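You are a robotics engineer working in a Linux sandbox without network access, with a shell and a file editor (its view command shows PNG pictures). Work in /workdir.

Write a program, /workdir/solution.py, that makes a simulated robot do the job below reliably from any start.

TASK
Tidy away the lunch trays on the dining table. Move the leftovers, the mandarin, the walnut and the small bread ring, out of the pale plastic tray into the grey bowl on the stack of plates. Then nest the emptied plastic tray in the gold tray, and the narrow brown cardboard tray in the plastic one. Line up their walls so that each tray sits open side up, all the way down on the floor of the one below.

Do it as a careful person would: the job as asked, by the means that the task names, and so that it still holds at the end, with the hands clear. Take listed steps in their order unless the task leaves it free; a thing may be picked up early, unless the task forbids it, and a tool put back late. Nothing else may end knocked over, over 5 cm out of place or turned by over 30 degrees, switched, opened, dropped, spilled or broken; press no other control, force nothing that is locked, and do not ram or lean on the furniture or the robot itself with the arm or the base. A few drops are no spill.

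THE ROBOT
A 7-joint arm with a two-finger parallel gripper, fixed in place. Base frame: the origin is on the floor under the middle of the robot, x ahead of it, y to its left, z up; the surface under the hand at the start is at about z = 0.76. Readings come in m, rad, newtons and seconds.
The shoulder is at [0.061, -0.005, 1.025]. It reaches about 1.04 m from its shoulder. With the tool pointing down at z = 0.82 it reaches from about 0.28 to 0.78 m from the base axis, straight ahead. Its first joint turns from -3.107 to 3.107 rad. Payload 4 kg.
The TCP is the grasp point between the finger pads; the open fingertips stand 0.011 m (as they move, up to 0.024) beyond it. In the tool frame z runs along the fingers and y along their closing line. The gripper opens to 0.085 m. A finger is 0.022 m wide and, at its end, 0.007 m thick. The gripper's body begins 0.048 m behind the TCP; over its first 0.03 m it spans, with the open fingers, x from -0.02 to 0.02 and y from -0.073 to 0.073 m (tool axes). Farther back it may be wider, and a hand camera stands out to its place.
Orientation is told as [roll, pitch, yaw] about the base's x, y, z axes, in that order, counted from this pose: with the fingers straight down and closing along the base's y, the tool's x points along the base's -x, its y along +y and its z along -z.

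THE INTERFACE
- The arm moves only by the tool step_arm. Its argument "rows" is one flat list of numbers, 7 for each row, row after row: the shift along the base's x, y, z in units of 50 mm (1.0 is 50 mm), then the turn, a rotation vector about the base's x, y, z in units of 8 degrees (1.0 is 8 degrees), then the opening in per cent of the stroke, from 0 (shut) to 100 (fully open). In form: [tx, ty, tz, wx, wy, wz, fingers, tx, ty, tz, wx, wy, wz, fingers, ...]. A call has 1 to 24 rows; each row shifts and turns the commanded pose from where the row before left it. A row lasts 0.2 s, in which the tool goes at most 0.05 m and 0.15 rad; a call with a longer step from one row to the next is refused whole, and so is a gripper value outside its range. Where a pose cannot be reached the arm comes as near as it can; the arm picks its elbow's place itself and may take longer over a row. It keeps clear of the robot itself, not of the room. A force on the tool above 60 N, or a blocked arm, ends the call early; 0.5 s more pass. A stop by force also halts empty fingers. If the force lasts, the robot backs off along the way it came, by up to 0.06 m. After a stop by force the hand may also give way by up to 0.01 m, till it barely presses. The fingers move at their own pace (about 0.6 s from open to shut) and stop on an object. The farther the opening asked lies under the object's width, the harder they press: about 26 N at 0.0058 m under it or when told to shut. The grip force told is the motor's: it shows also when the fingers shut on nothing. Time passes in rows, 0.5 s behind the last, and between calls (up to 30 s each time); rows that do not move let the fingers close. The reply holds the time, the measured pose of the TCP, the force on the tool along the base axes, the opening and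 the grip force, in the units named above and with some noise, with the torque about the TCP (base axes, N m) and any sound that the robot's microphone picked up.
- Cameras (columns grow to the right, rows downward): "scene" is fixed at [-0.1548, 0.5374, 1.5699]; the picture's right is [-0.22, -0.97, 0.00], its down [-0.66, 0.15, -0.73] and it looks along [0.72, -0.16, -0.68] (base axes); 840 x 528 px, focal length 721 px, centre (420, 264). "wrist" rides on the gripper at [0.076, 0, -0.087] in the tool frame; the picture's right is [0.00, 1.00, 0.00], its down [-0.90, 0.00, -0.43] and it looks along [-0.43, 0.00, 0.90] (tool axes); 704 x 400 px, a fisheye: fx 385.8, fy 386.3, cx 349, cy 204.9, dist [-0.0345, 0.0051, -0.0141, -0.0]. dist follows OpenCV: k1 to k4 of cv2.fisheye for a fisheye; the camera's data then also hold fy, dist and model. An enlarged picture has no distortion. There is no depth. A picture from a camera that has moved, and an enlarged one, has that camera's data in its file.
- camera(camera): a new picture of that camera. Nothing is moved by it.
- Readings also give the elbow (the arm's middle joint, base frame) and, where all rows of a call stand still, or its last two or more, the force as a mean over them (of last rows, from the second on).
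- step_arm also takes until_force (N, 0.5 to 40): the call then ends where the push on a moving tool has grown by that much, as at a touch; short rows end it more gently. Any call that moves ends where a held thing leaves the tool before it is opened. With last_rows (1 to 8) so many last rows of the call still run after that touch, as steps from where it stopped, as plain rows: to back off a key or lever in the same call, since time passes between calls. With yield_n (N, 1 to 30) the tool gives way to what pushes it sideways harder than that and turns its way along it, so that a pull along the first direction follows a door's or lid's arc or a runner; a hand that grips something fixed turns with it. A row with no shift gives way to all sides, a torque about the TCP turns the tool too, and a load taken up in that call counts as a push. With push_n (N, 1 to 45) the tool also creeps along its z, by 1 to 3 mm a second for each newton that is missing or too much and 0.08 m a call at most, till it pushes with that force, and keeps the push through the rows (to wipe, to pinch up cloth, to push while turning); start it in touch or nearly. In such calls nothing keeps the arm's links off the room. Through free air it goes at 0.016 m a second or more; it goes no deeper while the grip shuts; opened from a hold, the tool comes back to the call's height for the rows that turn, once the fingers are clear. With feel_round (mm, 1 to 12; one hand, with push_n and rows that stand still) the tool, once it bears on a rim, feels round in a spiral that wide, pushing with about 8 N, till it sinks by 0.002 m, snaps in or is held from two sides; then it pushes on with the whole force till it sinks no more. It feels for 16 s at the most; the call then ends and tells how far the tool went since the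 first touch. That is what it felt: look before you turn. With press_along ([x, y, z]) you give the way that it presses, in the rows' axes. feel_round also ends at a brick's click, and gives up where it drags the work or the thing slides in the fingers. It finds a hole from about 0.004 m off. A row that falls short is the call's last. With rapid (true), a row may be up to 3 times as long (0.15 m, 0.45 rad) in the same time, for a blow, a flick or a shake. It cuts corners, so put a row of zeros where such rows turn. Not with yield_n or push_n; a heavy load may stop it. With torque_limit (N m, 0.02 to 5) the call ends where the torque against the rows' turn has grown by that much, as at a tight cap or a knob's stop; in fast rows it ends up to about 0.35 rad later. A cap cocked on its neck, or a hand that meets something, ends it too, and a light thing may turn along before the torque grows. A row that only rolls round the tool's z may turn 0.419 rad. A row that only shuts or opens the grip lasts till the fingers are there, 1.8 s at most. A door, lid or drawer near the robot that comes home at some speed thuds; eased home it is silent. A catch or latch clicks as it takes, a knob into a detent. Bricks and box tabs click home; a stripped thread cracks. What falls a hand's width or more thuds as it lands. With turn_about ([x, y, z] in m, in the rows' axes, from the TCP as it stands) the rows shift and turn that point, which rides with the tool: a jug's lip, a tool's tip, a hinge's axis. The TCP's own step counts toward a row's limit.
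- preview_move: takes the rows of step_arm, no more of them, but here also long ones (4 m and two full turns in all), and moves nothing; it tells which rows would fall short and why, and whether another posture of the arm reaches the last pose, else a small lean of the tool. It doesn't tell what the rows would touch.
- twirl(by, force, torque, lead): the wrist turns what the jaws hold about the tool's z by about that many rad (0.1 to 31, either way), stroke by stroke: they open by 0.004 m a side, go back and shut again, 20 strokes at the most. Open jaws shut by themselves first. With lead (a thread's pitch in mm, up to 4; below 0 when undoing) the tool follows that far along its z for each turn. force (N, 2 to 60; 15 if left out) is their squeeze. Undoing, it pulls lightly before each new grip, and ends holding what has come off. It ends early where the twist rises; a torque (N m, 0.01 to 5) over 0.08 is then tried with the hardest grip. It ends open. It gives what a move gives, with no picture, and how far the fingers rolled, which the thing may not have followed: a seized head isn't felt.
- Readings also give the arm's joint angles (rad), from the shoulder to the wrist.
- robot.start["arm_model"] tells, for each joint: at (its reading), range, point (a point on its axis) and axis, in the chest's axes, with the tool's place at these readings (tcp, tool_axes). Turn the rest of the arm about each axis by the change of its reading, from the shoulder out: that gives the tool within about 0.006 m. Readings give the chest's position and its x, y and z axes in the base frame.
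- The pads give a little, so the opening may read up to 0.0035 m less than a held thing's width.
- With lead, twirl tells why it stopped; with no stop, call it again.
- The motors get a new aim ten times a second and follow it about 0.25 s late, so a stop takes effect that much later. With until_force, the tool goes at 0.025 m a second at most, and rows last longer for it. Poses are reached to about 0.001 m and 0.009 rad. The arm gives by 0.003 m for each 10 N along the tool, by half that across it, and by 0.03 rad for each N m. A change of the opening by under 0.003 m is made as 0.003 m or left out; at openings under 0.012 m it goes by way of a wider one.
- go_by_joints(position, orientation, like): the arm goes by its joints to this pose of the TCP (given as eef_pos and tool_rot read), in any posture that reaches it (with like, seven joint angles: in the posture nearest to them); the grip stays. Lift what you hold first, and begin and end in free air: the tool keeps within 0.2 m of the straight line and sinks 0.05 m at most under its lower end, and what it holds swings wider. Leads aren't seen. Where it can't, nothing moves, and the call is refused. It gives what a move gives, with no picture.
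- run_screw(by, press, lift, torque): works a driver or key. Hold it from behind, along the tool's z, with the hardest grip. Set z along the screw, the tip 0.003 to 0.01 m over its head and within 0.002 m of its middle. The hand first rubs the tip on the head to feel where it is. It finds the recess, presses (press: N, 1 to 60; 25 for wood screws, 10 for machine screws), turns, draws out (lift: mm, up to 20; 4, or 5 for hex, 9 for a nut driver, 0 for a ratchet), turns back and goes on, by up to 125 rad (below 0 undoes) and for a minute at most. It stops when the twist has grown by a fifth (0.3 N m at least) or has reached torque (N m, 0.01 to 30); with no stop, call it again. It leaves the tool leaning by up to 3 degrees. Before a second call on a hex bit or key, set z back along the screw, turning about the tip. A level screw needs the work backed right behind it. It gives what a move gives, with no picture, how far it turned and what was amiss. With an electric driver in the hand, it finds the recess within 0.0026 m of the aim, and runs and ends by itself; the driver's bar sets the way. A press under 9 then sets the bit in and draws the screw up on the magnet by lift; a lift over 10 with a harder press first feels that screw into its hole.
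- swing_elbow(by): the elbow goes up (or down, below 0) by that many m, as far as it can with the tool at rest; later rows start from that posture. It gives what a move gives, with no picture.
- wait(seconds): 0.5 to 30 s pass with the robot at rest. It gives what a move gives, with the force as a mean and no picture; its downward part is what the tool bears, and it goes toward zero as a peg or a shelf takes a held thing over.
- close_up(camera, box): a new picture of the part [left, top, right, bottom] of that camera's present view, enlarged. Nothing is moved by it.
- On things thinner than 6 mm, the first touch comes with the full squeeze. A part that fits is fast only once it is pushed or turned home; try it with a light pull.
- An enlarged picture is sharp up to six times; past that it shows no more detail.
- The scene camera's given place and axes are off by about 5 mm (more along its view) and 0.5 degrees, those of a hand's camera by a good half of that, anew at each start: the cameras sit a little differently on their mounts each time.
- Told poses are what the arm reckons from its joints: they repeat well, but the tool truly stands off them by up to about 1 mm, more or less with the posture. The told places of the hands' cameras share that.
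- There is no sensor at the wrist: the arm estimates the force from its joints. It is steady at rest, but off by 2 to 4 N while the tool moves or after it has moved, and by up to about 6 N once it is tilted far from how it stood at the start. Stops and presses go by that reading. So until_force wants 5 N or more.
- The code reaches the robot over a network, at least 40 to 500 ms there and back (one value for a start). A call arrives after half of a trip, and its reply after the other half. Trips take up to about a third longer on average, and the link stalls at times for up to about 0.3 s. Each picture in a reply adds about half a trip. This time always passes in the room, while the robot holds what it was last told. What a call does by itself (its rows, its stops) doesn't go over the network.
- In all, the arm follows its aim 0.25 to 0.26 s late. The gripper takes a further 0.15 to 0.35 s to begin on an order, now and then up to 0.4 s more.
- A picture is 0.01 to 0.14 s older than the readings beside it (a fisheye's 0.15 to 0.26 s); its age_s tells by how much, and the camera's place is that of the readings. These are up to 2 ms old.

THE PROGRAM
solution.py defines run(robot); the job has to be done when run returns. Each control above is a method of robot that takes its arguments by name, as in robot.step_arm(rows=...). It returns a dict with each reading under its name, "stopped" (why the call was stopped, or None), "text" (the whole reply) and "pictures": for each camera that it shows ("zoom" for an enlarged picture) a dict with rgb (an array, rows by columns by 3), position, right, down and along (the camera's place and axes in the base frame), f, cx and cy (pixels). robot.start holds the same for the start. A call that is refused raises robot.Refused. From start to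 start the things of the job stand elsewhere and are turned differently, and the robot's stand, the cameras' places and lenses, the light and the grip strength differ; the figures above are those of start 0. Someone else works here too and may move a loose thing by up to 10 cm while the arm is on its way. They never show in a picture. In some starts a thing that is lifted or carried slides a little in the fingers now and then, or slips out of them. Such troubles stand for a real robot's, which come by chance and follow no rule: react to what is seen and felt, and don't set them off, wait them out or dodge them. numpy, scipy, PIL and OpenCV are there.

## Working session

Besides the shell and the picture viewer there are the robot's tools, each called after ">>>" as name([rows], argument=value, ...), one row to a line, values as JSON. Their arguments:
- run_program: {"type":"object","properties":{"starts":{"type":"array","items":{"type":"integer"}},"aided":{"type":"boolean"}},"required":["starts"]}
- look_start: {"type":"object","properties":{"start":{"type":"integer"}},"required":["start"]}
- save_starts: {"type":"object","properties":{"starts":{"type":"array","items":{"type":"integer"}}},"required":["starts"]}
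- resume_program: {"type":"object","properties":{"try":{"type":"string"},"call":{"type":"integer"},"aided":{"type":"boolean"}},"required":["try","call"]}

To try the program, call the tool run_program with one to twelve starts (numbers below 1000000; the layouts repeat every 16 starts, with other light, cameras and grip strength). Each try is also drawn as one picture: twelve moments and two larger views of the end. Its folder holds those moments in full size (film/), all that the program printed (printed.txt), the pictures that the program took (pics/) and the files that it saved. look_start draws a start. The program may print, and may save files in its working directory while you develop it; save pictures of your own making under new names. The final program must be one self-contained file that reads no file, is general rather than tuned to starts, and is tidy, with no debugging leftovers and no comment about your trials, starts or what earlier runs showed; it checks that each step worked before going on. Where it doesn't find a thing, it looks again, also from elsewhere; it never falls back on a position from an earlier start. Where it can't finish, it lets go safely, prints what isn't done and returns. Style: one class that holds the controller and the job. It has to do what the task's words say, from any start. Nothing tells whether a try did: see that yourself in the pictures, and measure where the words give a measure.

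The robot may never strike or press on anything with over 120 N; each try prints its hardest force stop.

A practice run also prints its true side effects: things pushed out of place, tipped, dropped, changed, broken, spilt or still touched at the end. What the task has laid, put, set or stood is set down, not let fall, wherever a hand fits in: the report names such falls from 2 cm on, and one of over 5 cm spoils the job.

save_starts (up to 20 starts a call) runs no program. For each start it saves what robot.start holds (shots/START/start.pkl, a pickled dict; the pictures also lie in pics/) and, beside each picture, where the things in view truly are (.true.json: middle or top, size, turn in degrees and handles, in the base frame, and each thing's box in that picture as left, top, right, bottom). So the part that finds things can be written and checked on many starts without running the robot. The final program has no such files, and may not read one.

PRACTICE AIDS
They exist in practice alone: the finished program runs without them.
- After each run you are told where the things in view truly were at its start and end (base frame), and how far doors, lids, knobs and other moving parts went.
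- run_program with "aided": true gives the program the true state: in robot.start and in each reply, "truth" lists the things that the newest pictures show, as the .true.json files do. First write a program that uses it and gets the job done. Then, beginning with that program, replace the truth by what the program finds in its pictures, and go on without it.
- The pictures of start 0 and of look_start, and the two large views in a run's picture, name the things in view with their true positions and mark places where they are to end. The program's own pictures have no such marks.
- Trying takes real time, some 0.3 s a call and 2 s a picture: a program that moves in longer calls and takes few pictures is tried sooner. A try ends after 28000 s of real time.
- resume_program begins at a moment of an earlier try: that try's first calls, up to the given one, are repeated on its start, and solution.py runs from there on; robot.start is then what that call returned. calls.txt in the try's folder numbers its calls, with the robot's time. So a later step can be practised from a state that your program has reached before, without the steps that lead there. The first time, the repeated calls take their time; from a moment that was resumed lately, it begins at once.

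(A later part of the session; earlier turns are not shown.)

View /workdir/dev/scene0.png

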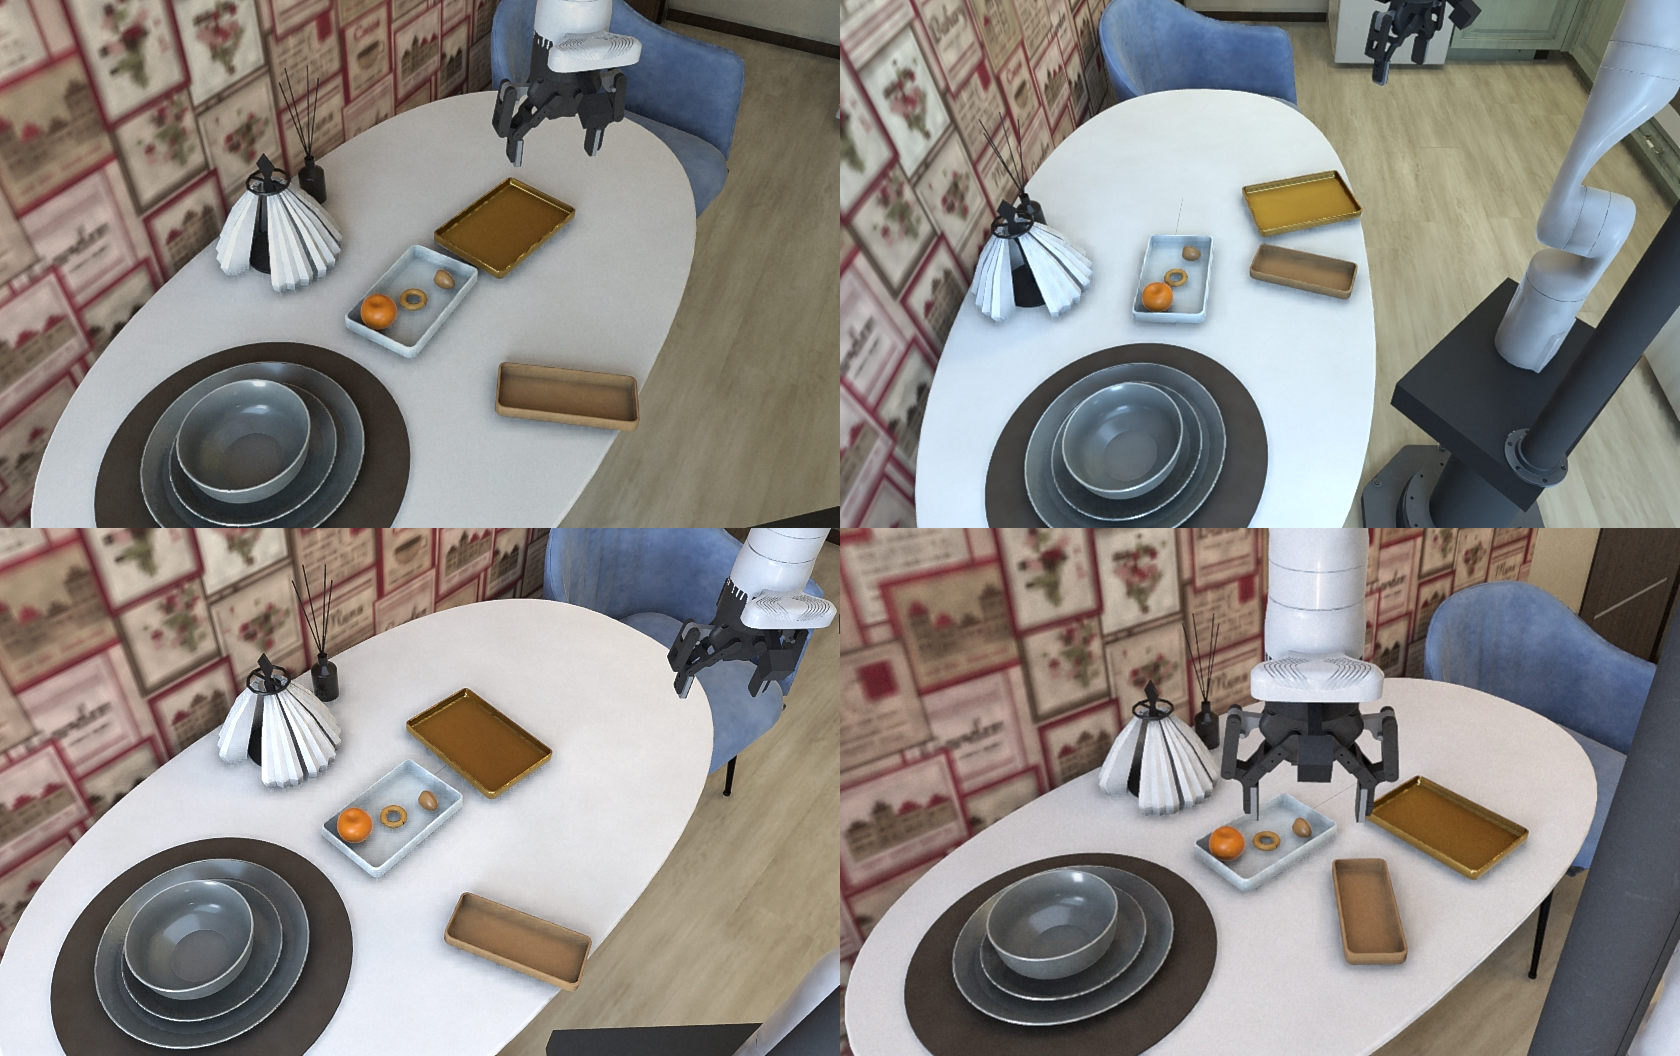

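View /workdir/dev/scene1.png

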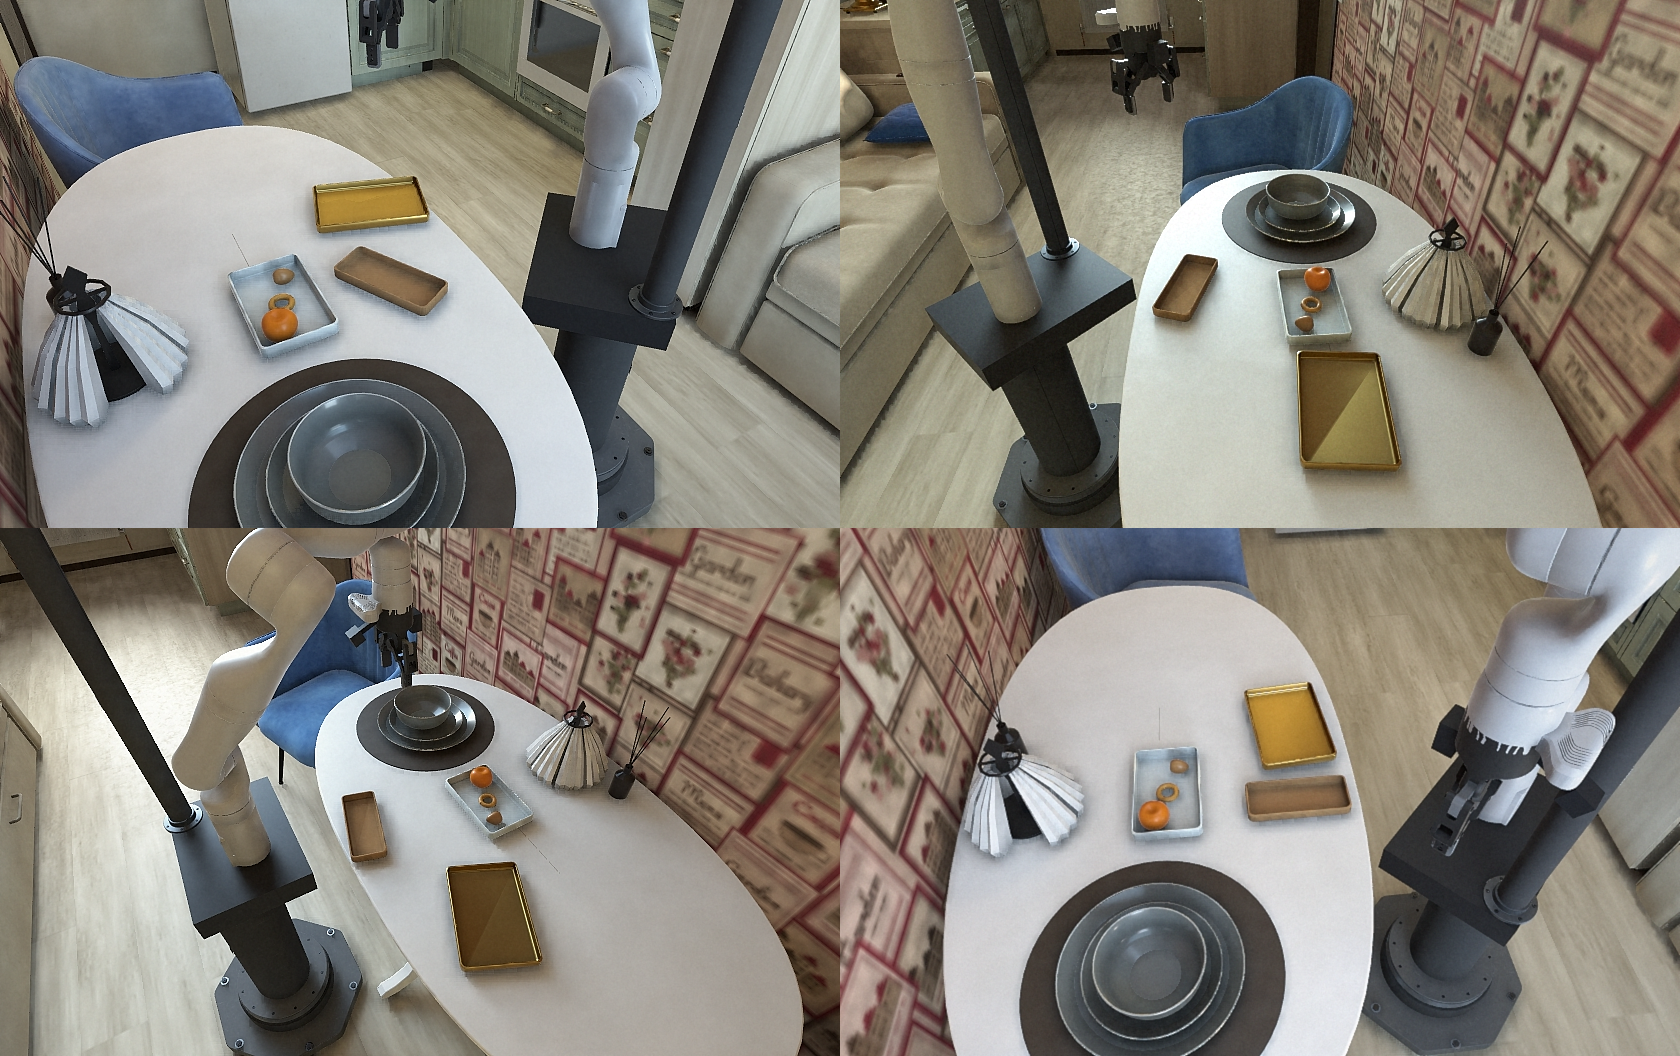

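View /workdir/dev/scene2.png

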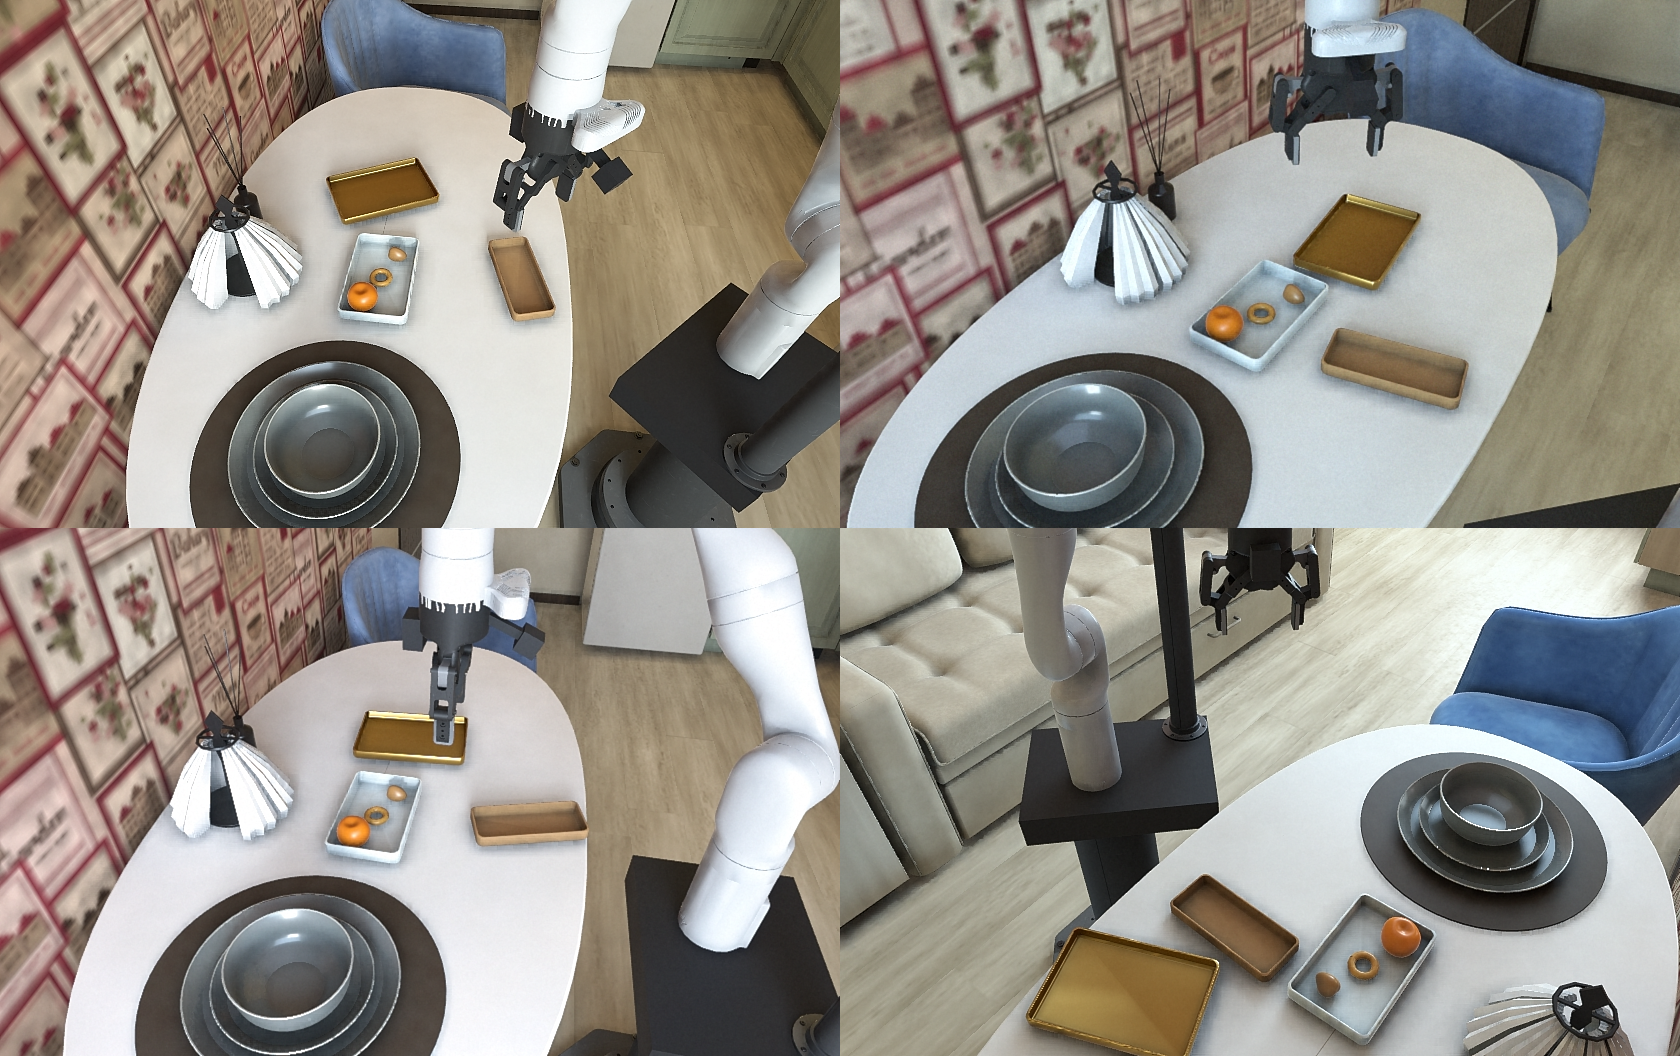

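View /workdir/dev/scene3.png

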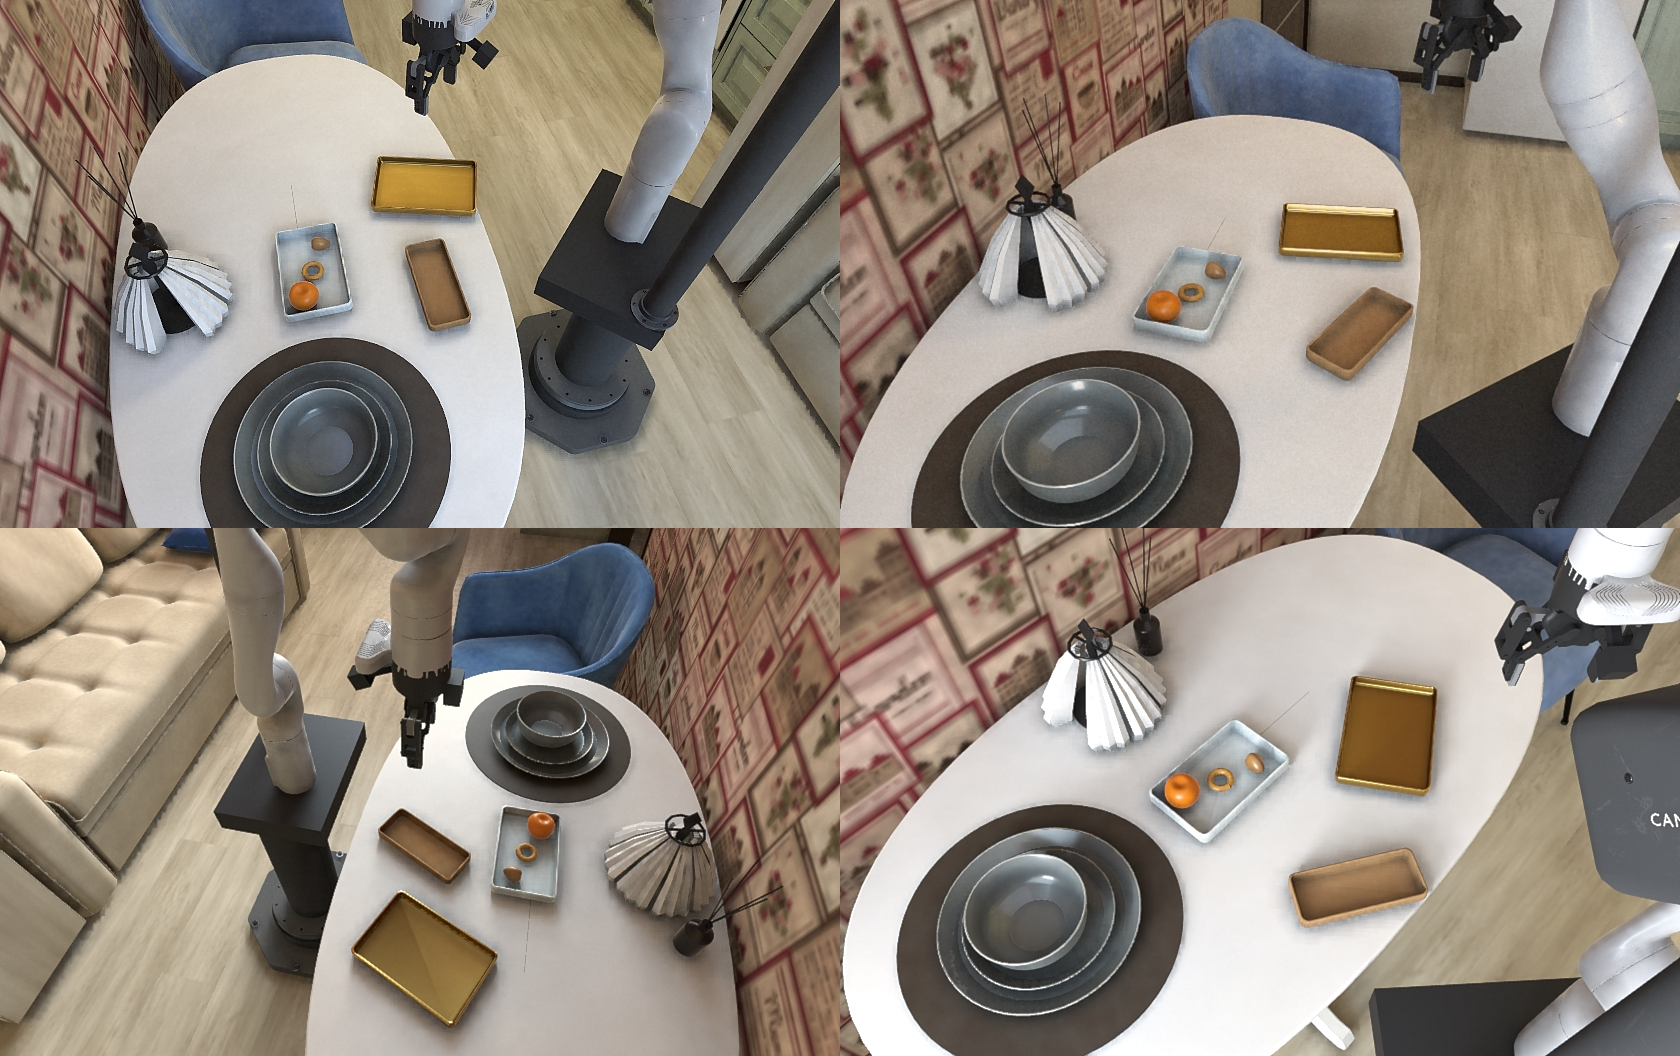

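View /workdir/dev/wrist0.png

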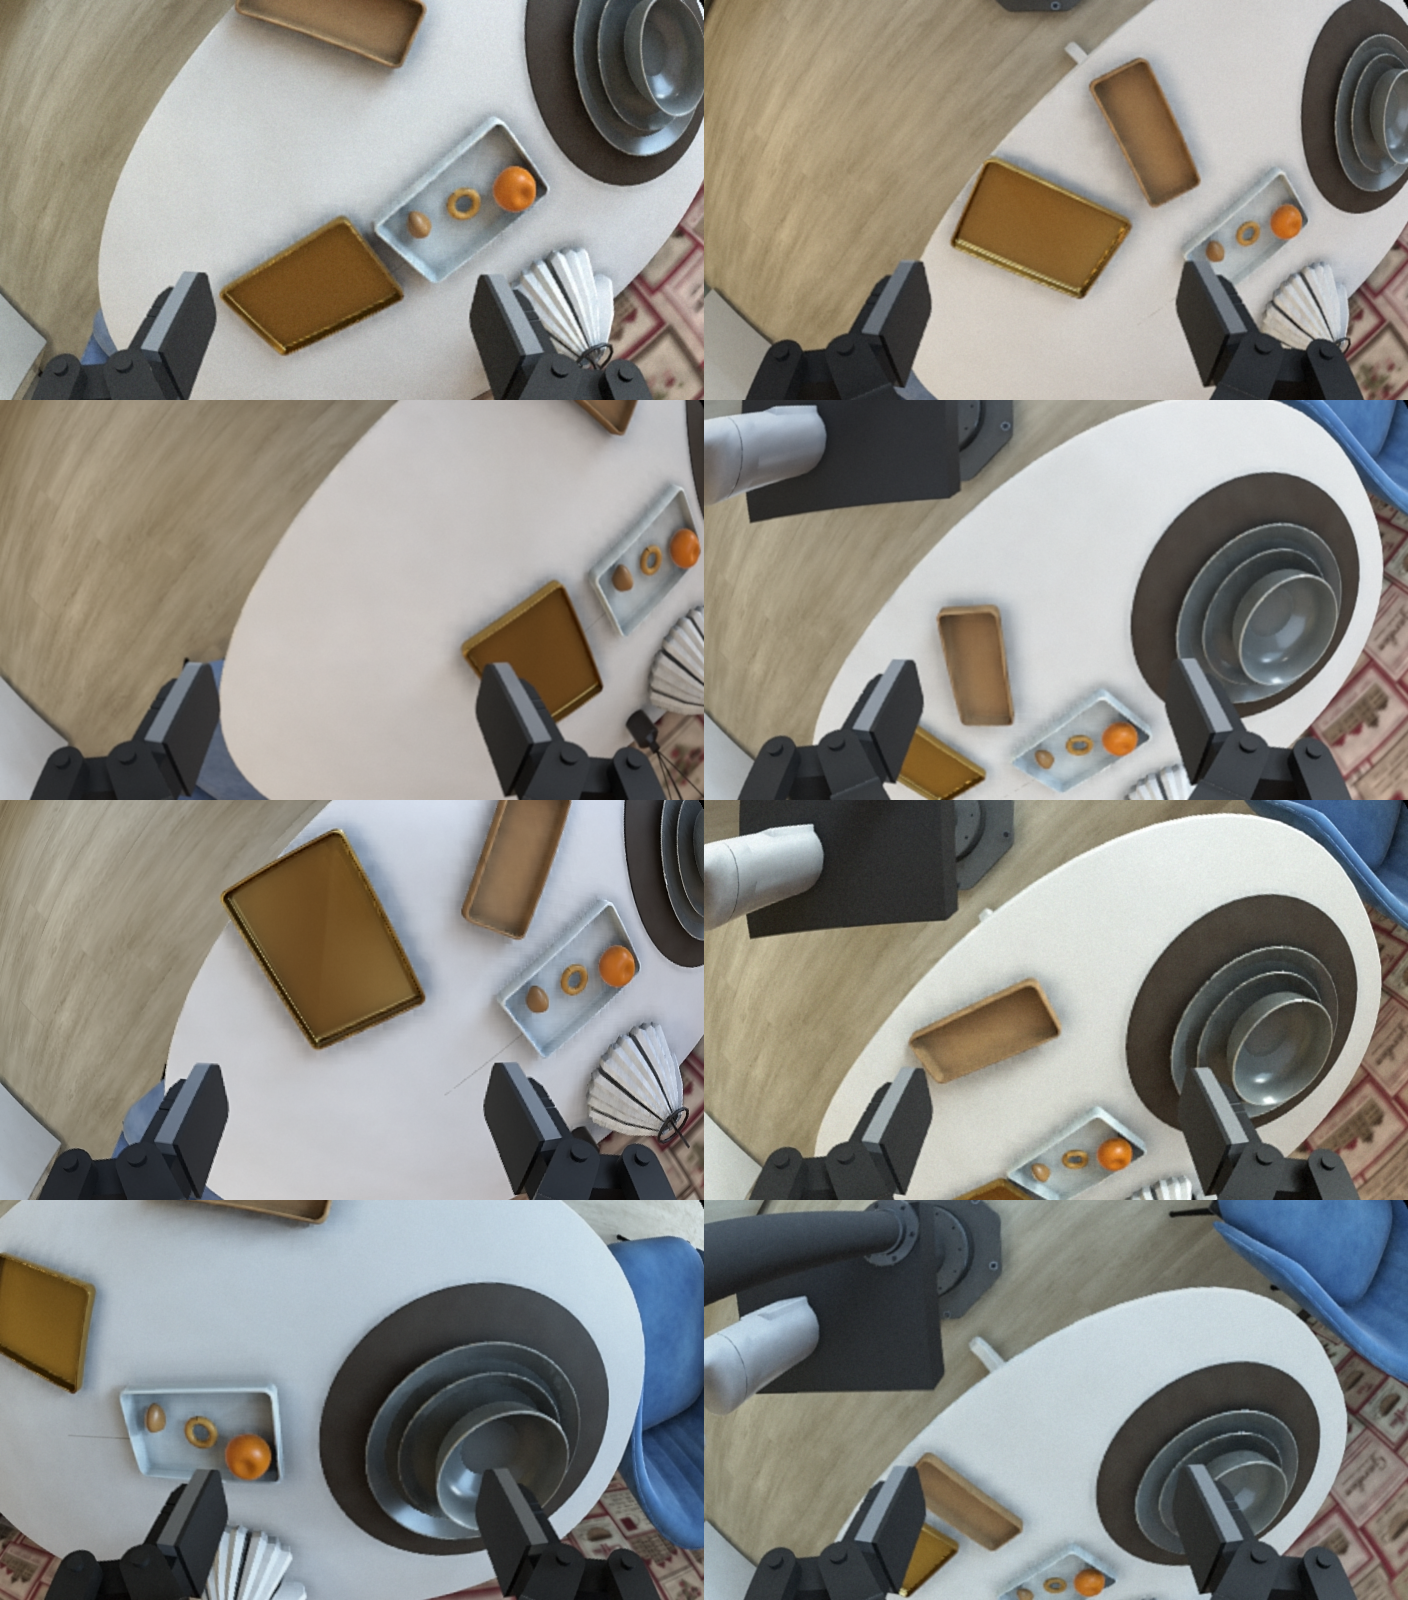

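```bash
cd /workdir; cat > dev/base.py <<'E'
import numpy as np, pickle, cv2
from scipy.spatial.transform import Rotation as Rot
R0=np.diag([-1.,1.,-1.])
def rmat(rpy): return Rot.from_euler('xyz',rpy).as_matrix()@R0
def rpy(R): return Rot.from_matrix(R@R0).as_euler('xyz')
class X:
    def __init__(s,robot):
        s.r=robot; s.last=robot.start; s.grip=100.; s.n=0; s.log=[]
        s.truth={}
        s.note(robot.start)
    def note(s,r):
        for o in r.get('truth',[]) or []:
            if 'centre' in o: s.truth[o['name']]=o
            else: s.truth[o['name']+' top']=o
    def pose(s): return np.array(s.last['eef_pos']), rmat(s.last['tool_rot'])
    def move(s,p,R=None,grip=None,step=0.04,**kw):
        p0,Ra=s.pose()
        if R is None: R=Ra
        if grip is not None: s.grip=grip
        d=np.array(p)-p0; w=Rot.from_matrix(R@Ra.T).as_rotvec()
        n=int(max(1,np.ceil(np.linalg.norm(d)/step),np.ceil(np.linalg.norm(w)/0.14)))
        row=list(d/n/0.05)+list(w/n/np.radians(8))+[s.grip]
        while n>0:
            k=min(n,24); n-=k
            s.last=s.r.step_arm(rows=[float(v) for v in row*k],**kw)
        s.note(s.last)
        print('move',np.round(p,4),np.round(rpy(R),3),'->',s.last['eef_pos'],s.last['tool_rot'],s.last['joint angles'],s.last['stopped'],list(s.last.get('pictures',{})))
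        return s.last
    def shot(s,name,cam='wrist',box=None):
        r=s.r.camera(camera=cam) if box is None else s.r.close_up(camera=cam,box=box)
        s.note(r)
        s.log.append((name,dict(s.last,pictures=None),r))
        return r
    def save(s,f='log.pkl'): pickle.dump(s.log,open(f,'wb'))
E
cat dev/base.py > solution.py; cat >> solution.py <<'E'
def run(robot):
    x=X(robot)
    print(robot.start['truth'])
    r=x.move([0.55,0.33,1.0],rmat([0,0,0]))
    print(r['text']); print(r.keys())
    r=x.shot('a'); print(r['text'],r.keys())
    r=x.shot('z','wrist',[300,150,476,250]); print(r['text'],r.keys(),{k:(v if k!='rgb' else v.shape) for k,v in r['pictures']['zoom'].items()})
    r=x.shot('z2','wrist',[100,0,600,400]); print(r['text'],r.keys(),{k:(v if k!='rgb' else v.shape) for k,v in r['pictures']['zoom'].items()})
    x.shot('sp','scene',[340,240,480,360]);x.shot('sc','scene',[490,350,645,440]);x.shot('sg','scene',[430,170,580,285]);x.shot('sb','scene',[160,370,330,510])
    print(robot.preview_move(rows=[-4,7,-3,0,0,0,100])['text'])
    print(robot.preview_move(rows=[0,0,0,0,0,-8,100,0,0,0,0,0,-8,100])['text'])
    for yaw in (0.785,1.57,2.356):
        for z in (0.95,0.87):
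            R=rmat([0,0,yaw]); c=np.array([0.608,0.382,z])
            x.move(c+R[:,0]*(0.03 if z>0.9 else 0.0),R); x.shot(f'p{yaw}_{z}')
    x.move([0.608,0.382,0.95])
    x.move([0.378,0.219,0.95],rmat([0,0,np.radians(69)])); x.shot('c1')
    x.move([0.378,0.219,0.86]); x.shot('c2'); x.shot('c2z','wrist',[250,0,450,114]); x.shot('c2z2','wrist',[220,20,337,87])
    x.move([0.378,0.219,0.95])
    x.move([0.70,0.187,0.95],rmat([0,0,np.radians(35)])); x.shot('g1')
    x.move([0.5,0.4,0.98],rmat([0,0,1.57]));
    x.move([0.35,0.60,0.98],rmat([0,0,1.57])); x.shot('b1')
    x.save()
E
```

```text
(no output)
```

>>> run_program(starts=[0], aided=true)

```text
start 0: the program ran to its end; ended at 25 s after 35 calls; force stops 0; side effects: none; picture: runs/002_start0/film.png
truly, at the start (base frame, m): mandarin middle [0.58, 0.44, 0.785], turned -135.0 degrees; laid bowl top [0.373, 0.643, 0.778], turned -135.0 degrees; walnut middle [0.633, 0.323, 0.777], turned -135.0 degrees; hard bread ring middle [0.608, 0.382, 0.769], turned -135.0 degrees; fridge egg tray middle [0.608, 0.382, 0.772], turned -135.0 degrees; key tray top [0.747, 0.187, 0.764], turned -55.0 degrees; egg tray middle [0.378, 0.219, 0.771], turned -111.0 degrees; fridge egg tray top [0.608, 0.382, 0.764], turned -135.0 degrees; key tray middle [0.747, 0.187, 0.77], turned -55.0 degrees
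truly, at the end (base frame, m): mandarin middle [0.58, 0.44, 0.785], turned -135.0 degrees; laid bowl top [0.373, 0.643, 0.778], turned -135.0 degrees; walnut middle [0.633, 0.323, 0.777], turned -135.0 degrees; hard bread ring middle [0.608, 0.382, 0.769], turned -135.0 degrees; fridge egg tray middle [0.608, 0.382, 0.772], turned -135.0 degrees; key tray top [0.747, 0.187, 0.764], turned -55.0 degrees; egg tray middle [0.378, 0.219, 0.771], turned -111.0 degrees; fridge egg tray top [0.608, 0.382, 0.764], turned -135.0 degrees; soup bowl middle [0.373, 0.643, 0.805], turned -135.0 degrees; side plate middle [0.382, 0.639, 0.779], turned -135.0 degrees; dinner plate middle [0.385, 0.639, 0.775], turned -135.0 degrees; round place mat middle [0.381, 0.64, 0.762], turned -135.0 degrees; pleated napkin middle [0.718, 0.566, 0.829], turned -172.0 degrees; pleated napkin middle [0.741, 0.524, 0.829], turned -127.0 degrees; pleated napkin middle [0.788, 0.513, 0.829], turned -82.0 degrees; pleated napkin middle [0.771, 0.635, 0.829], turned 98.0 degrees
ictures']) {'position': array([0.4745, 0.3305, 1.0863]), 'right': array([1.5e-03, 1.0e+00, 6.0e-04]), 'down': array([ 0.9032, -0.0017,  0.4291]), 'along': array([ 4.291e-01, -1.000e-04, -9.032e-01]), 'f': 390.1, 'cx': 349.7, 'cy': 361.0, 'age_s': 0.223, 'rgb': (704, 704, 3)}
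would fall short: row 1 (row 1: joint 4 at its end (1 is at the shoulder); short by 0.03 m and 0.0 rad; no clear posture reaches the last pose from here; it does with the tool turned by [0.262, 0.0, 0.0] rad about the base axes)
every row is in reach
move [0.5868 0.3608 0.95  ] [0.    0.    0.785] -> [0.5862, 0.3599, 0.9503] [0.002, -0.004, 0.784] [0.36, 0.979, -0.768, 0.78, 0.614, 1.545, 3.056] None []
move [0.608 0.382 0.87 ] [0.    0.    0.785] -> [0.6078, 0.3816, 0.8706] [0.0, 0.002, 0.787] [0.403, 1.117, -0.726, 0.724, 0.646, 1.456, 3.067] None []
move [0.608 0.352 0.95 ] [0.   0.   1.57] -> [0.6083, 0.3758, 0.8867] [0.0, 0.0, 0.949] [0.305, 1.326, -1.567, 0.71, 1.407, 1.754, 3.06] None []
move [0.608 0.382 0.87 ] [0.   0.   1.57] -> [0.6077, 0.3755, 0.8863] [0.0, 0.002, 0.967] [0.316, 1.398, -1.796, 0.716, 1.625, 1.85, 3.063] None []
move [0.6292 0.3608 0.95  ] [0.    0.    2.356] -> [0.6078, 0.3754, 0.8864] [0.0, 0.002, 0.967] [0.316, 1.398, -1.794, 0.716, 1.625, 1.85, 3.063] None []
move [0.608 0.382 0.87 ] [0.    0.    2.356] -> [0.6078, 0.3754, 0.885] [0.0, 0.0, 0.967] [0.318, 1.41, -1.827, 0.721, 1.656, 1.862, 3.061] None []
move [0.608 0.382 0.95 ] [0.    0.    0.967] -> [0.6076, 0.3748, 0.8917] [0.0, 0.002, 0.967] [0.319, 1.398, -1.826, 0.712, 1.649, 1.869, 3.067] None []
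move [0.378 0.219 0.95 ] [0.    0.    1.204] -> [0.3771, 0.2184, 0.9508] [-0.007, -0.009, 1.199] [-0.187, 1.166, -1.899, 1.831, 1.096, 1.754, 2.585] None []
move [0.378 0.219 0.86 ] [-0.007 -0.009  1.199] -> [0.3784, 0.2195, 0.8593] [-0.002, -0.002, 1.199] [-0.176, 1.309, -1.763, 1.957, 1.258, 1.644, 2.524] None []
move [0.378 0.219 0.95 ] [-0.002 -0.002  1.199] -> [0.3787, 0.2187, 0.9503] [-0.002, -0.005, 1.199] [-0.187, 1.166, -1.895, 1.822, 1.094, 1.754, 2.594] None []
move [0.7   0.187 0.95 ] [0.    0.    0.611] -> [0.6829, 0.189, 0.9495] [0.004, 0.003, 0.642] [0.03, 1.314, -1.859, 0.663, 1.632, 1.951, 3.065] None []
move [0.5  0.4  0.98] [0.   0.   1.57] -> [0.6593, 0.2146, 0.9536] [0.002, -0.001, 0.754] [0.03, 1.3, -1.829, 0.766, 1.562, 1.941, 3.061] None []
move [0.35 0.6  0.98] [0.   0.   1.57] -> [0.4152, 0.5173, 0.9725] [0.0, 0.003, 1.389] [0.67, 1.312, -1.963, 0.77, 1.669, 2.03, 3.061] None []
```

```bash
cd /workdir; ls runs/002_start0 runs/002_start0/pics; head -c 6000 runs/002_start0/printed.txt | tail -c 4300; cat runs/002_start0/calls.txt | cut -c1-150 | head -40
```

```text
runs/002_start0:
calls.txt
film
film.png
log.pkl
pics
printed.txt
solution.py

runs/002_start0/pics:
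000_scene.json
000_scene.png
000_wrist.json
000_wrist.png
002_wrist.json
002_wrist.png
003_zoom.json
003_zoom.png
004_zoom.json
004_zoom.png
005_zoom.json
005_zoom.png
006_zoom.json
006_zoom.png
007_zoom.json
007_zoom.png
008_zoom.json
008_zoom.png
012_wrist.json
012_wrist.png
015_wrist.json
015_wrist.png
017_wrist.json
017_wrist.png
019_wrist.json
019_wrist.png
021_wrist.json
021_wrist.png
024_wrist.json
024_wrist.png
027_wrist.json
027_wrist.png
029_wrist.json
029_wrist.png
030_zoom.json
030_zoom.png
031_zoom.json
031_zoom.png
035_wrist.json
035_wrist.png
039_wrist.json
039_wrist.png
 {'name': 'egg tray', 'centre': [0.378, 0.219, 0.771], 'size': [0.19, 0.08, 0.022], 'yaw': -111.0, 'tilt': 0, 'foot_top_z': [0.76, 0.782]}, {'name': 'fridge egg tray', 'top': [0.608, 0.382, 0.764], 'size': [0.117, 0.192], 'yaw': -135.0}, {'name': 'key tray', 'centre': [0.747, 0.187, 0.77], 'size': [0.22, 0.15, 0.02], 'yaw': -55.0, 'tilt': 0, 'foot_top_z': [0.76, 0.78]}]
move [0.55 0.33 1.  ] [0. 0. 0.] -> [0.5505, 0.3307, 0.9997] [-0.002, 0.002, -0.002] [0.433, 0.757, -0.384, 0.93, 0.26, 1.496, 2.402] None []
t: 1.4
eef_pos: [0.5505, 0.3307, 0.9997]
tool_rot: [-0.002, 0.002, -0.002]
ft_force: [0.1, 0.0, 0.5]
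torque: [-0.05, -0.25, 0.01]
finger_gap: 0.0851
gripper_force: 0.1
joint angles: [0.433, 0.757, -0.384, 0.93, 0.26, 1.496, 2.402]
elbow: [0.324, 0.115, 1.3321]
joints allow a turn about the tool's z of: [5.934, -0.698]
chest position: [-0.0002, -0.0, 1.0247]
chest axes: [[1.0, 0.0, 0.0001], [0.0, 1.0, 0.0], [-0.0001, 0.0, 1.0]]
dict_keys(['stopped', 'text', 't', 'eef_pos', 'tool_rot', 'ft_force', 'torque', 'finger_gap', 'gripper_force', 'joint angles', 'elbow', "joints allow a turn about the tool's z of", 'chest position', 'chest axes', 'truth', 'pictures'])
taken dict_keys(['stopped', 'text', 'taken', 'truth', 'pictures'])
3.85 times; it has an f, cx and cy of its own dict_keys(['stopped', 'text', '3.85 times; it has an f, cx and cy of its own', 'truth', 'pictures']) {'position': array([0.4744, 0.3308, 1.0862]), 'right': array([ 1.1e-03,  1.0e+00, -1.0e-04]), 'down': array([ 0.9036, -0.001 ,  0.4283]), 'along': array([ 4.283e-01, -6.000e-04, -9.036e-01]), 'f': 1483.8, 'cx': 190.8, 'cy': 371.7, 'age_s': 0.233, 'rgb': (704, 704, 3)}
1.01 times; it has an f, cx and cy of its own dict_keys(['stopped', 'text', '1.01 times; it has an f, cx and cy of its own', 'truth', 'pictures']) {'position': array([0.4745, 0.3305, 1.0863]), 'right': array([1.5e-03, 1.0e+00, 6.0e-04]), 'down': array([ 0.9032, -0.0017,  0.4291]), 'along': array([ 4.291e-01, -1.000e-04, -9.032e-01]), 'f': 390.1, 'cx': 349.7, 'cy': 361.0, 'age_s': 0.223, 'rgb': (704, 704, 3)}
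would fall short: row 1 (row 1: joint 4 at its end (1 is at the shoulder); short by 0.03 m and 0.0 rad; no clear posture reaches the last pose from here; it does with the tool turned by [0.262, 0.0, 0.0] rad about the base axes)
every row is in reach
move [0.5868 0.3608 0.95  ] [0.    0.    0.785] -> [0.5862, 0.3599, 0.9503] [0.002, -0.004, 0.784] [0.36, 0.979, -0.768, 0.78, 0.614, 1.545, 3.056] None []
move [0.608 0.382 0.87 ] [0.    0.    0.785] -> [0.6078, 0.3816, 0.8706] [0.0, 0.002, 0.787] [0.403, 1.117, -0.726, 0.724, 0.646, 1.456, 3.067] None []
move [0.608 0.352 0.95 ] [0.   0.   1.57] -> [0.6083, 0.3758, 0.8867] [0.0, 0.0, 0.949] [0.305, 1.326, -1.567, 0.71, 1.407, 1.754, 3.06] None []
move [0.608 0.382 0.87 ] [0.   0.   1.57] -> [0.6077, 0.3755, 0.8863] [0.0, 0.002, 0.967] [0.316, 1.398, -1.796, 0.716, 1.625, 1.85, 3.063] None []
move [0.6292 0.3608 0.95  ] [0.    0.    2.356] -> [0.6078, 0.3754, 0.8864] [0.0, 0.002, 0.967] [0.316, 1.398, -1.794, 0.716, 1.625, 1.85, 3.063] None []
move [0.608 0.382 0.87 ] [0.    0.    2.356] -> [0.6078, 0.3754, 0.885] [0.0, 0.0, 0.967] [0.318, 1.41, -1.827, 0.721, 1.656, 1.862, 3.061] None []
move [0.608 0.382 0.95 ] [0.    0.    0.967] -> [0.6076, 0.3748, 0.8917] [0.0, 0.002, 0.967] [0.319, 1.398, -1.826, 0.712, 1.649, 1.869, 3.067] None []
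move [0.378 0.219 0.95 ] [0.    0.    1.204] -> [0.3771, 0.2184, 0.9508] [-0.007, -0.009, 1.199] [-0.187, 1.166, -1.899, 1.831, 1.096, 1.754, 2.585] None []
move [0.378 0.219 0.86 ] [-0.007 -0.009  1.199] -> [0.3784, 0.2195, 0.8593] [-0.002, -0.002, 1.199] [-0.176, 1.309, -1.763, 1.957, 1.258, 1.644, 2.524] None []
move [0.378 0.219 0.95 ] [-0.002 -0.002  1.199] -> [0.3787, 0.2187, 0.9503] [-0.002, -0.005, 1.199] [-0.187, 1.166, -1.895, 1.822, 1.094, 1.754, 2.594] None []
move [0.7   0.187 0.95 ] [0.    0.    0.611] -> [0.6829, 0.189, 0.9495] [0.004, 0.003, 0.642] [0.03, 1.314, -1.859, 0.663, 1.632, 1.951, 3.065] None []
move [0.5  0.4  0.98] [0.   0.   1.57] -> [0.6593, 0.2146, 0.9536] [0.002, -0.001, 0.754] [0.03, 1.3, -1.829, 0.766, 1.562, 1.941, 3.061] None []
move [0.35 0.6  0.98] [0.   0.   1.57] -> [0.4152, 0.5173, 0.9725] [0.0, 0.003, 1.389] [0.67, 1.312, -1.963, 0.77, 1.669, 2.03, 3.061] None []
1 1.4 s step_arm
2 1.4 s camera
3 1.5 s close_up
4 1.6 s close_up
5 1.6 s close_up
6 1.8 s close_up
7 1.8 s close_up
8 1.9 s close_up
9 2.0 s preview_move
10 2.1 s preview_move
11 4.0 s step_arm
12 4.0 s camera
13 6.0 s step_arm
14 6.1 s camera
15 7.7 s step_arm
16 7.8 s camera
17 9.0 s step_arm
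18 9.0 s camera
19 10.6 s step_arm
20 10.6 s camera
21 11.4 s step_arm
22 11.5 s camera
23 12.3 s step_arm
24 14.4 s step_arm
25 14.5 s camera
26 15.8 s step_arm
27 15.9 s camera
28 16.0 s close_up
29 16.1 s close_up
30 17.2 s step_arm
31 20.1 s step_arm
32 20.1 s camera
33 21.1 s step_arm
34 24.7 s step_arm
35 24.8 s camera
```

```bash
cd /workdir; cat > dev/mont.py <<'E'
import sys,cv2,numpy as np
def mont(ims,cols,out,scale=1.0):
    h=max(i.shape[0] for i in ims);w=max(i.shape[1] for i in ims)
    rows=-(-len(ims)//cols)
    M=np.zeros((rows*h,cols*w,3),np.uint8)
    for k,i in enumerate(ims):
        M[k//cols*h:k//cols*h+i.shape[0],k%cols*w:k%cols*w+i.shape[1]]=i
    if scale!=1: M=cv2.resize(M,None,fx=scale,fy=scale,interpolation=cv2.INTER_AREA)
    cv2.imwrite(out,M)
if __name__=='__main__':
    mont([cv2.imread(f) for f in sys.argv[4:]],int(sys.argv[2]),sys.argv[1],float(sys.argv[3]))
E
P=runs/002_start0/pics; python3 dev/mont.py dev/m.png 2 0.9 $P/005_zoom.png $P/006_zoom.png $P/007_zoom.png $P/008_zoom.png;  python3 dev/mont.py dev/m2.png 2 1 $P/012_wrist.png $P/015_wrist.png $P/029_wrist.png $P/039_wrist.png $P/030_zoom.png $P/003_zoom.png
```

```text
(no output)
```

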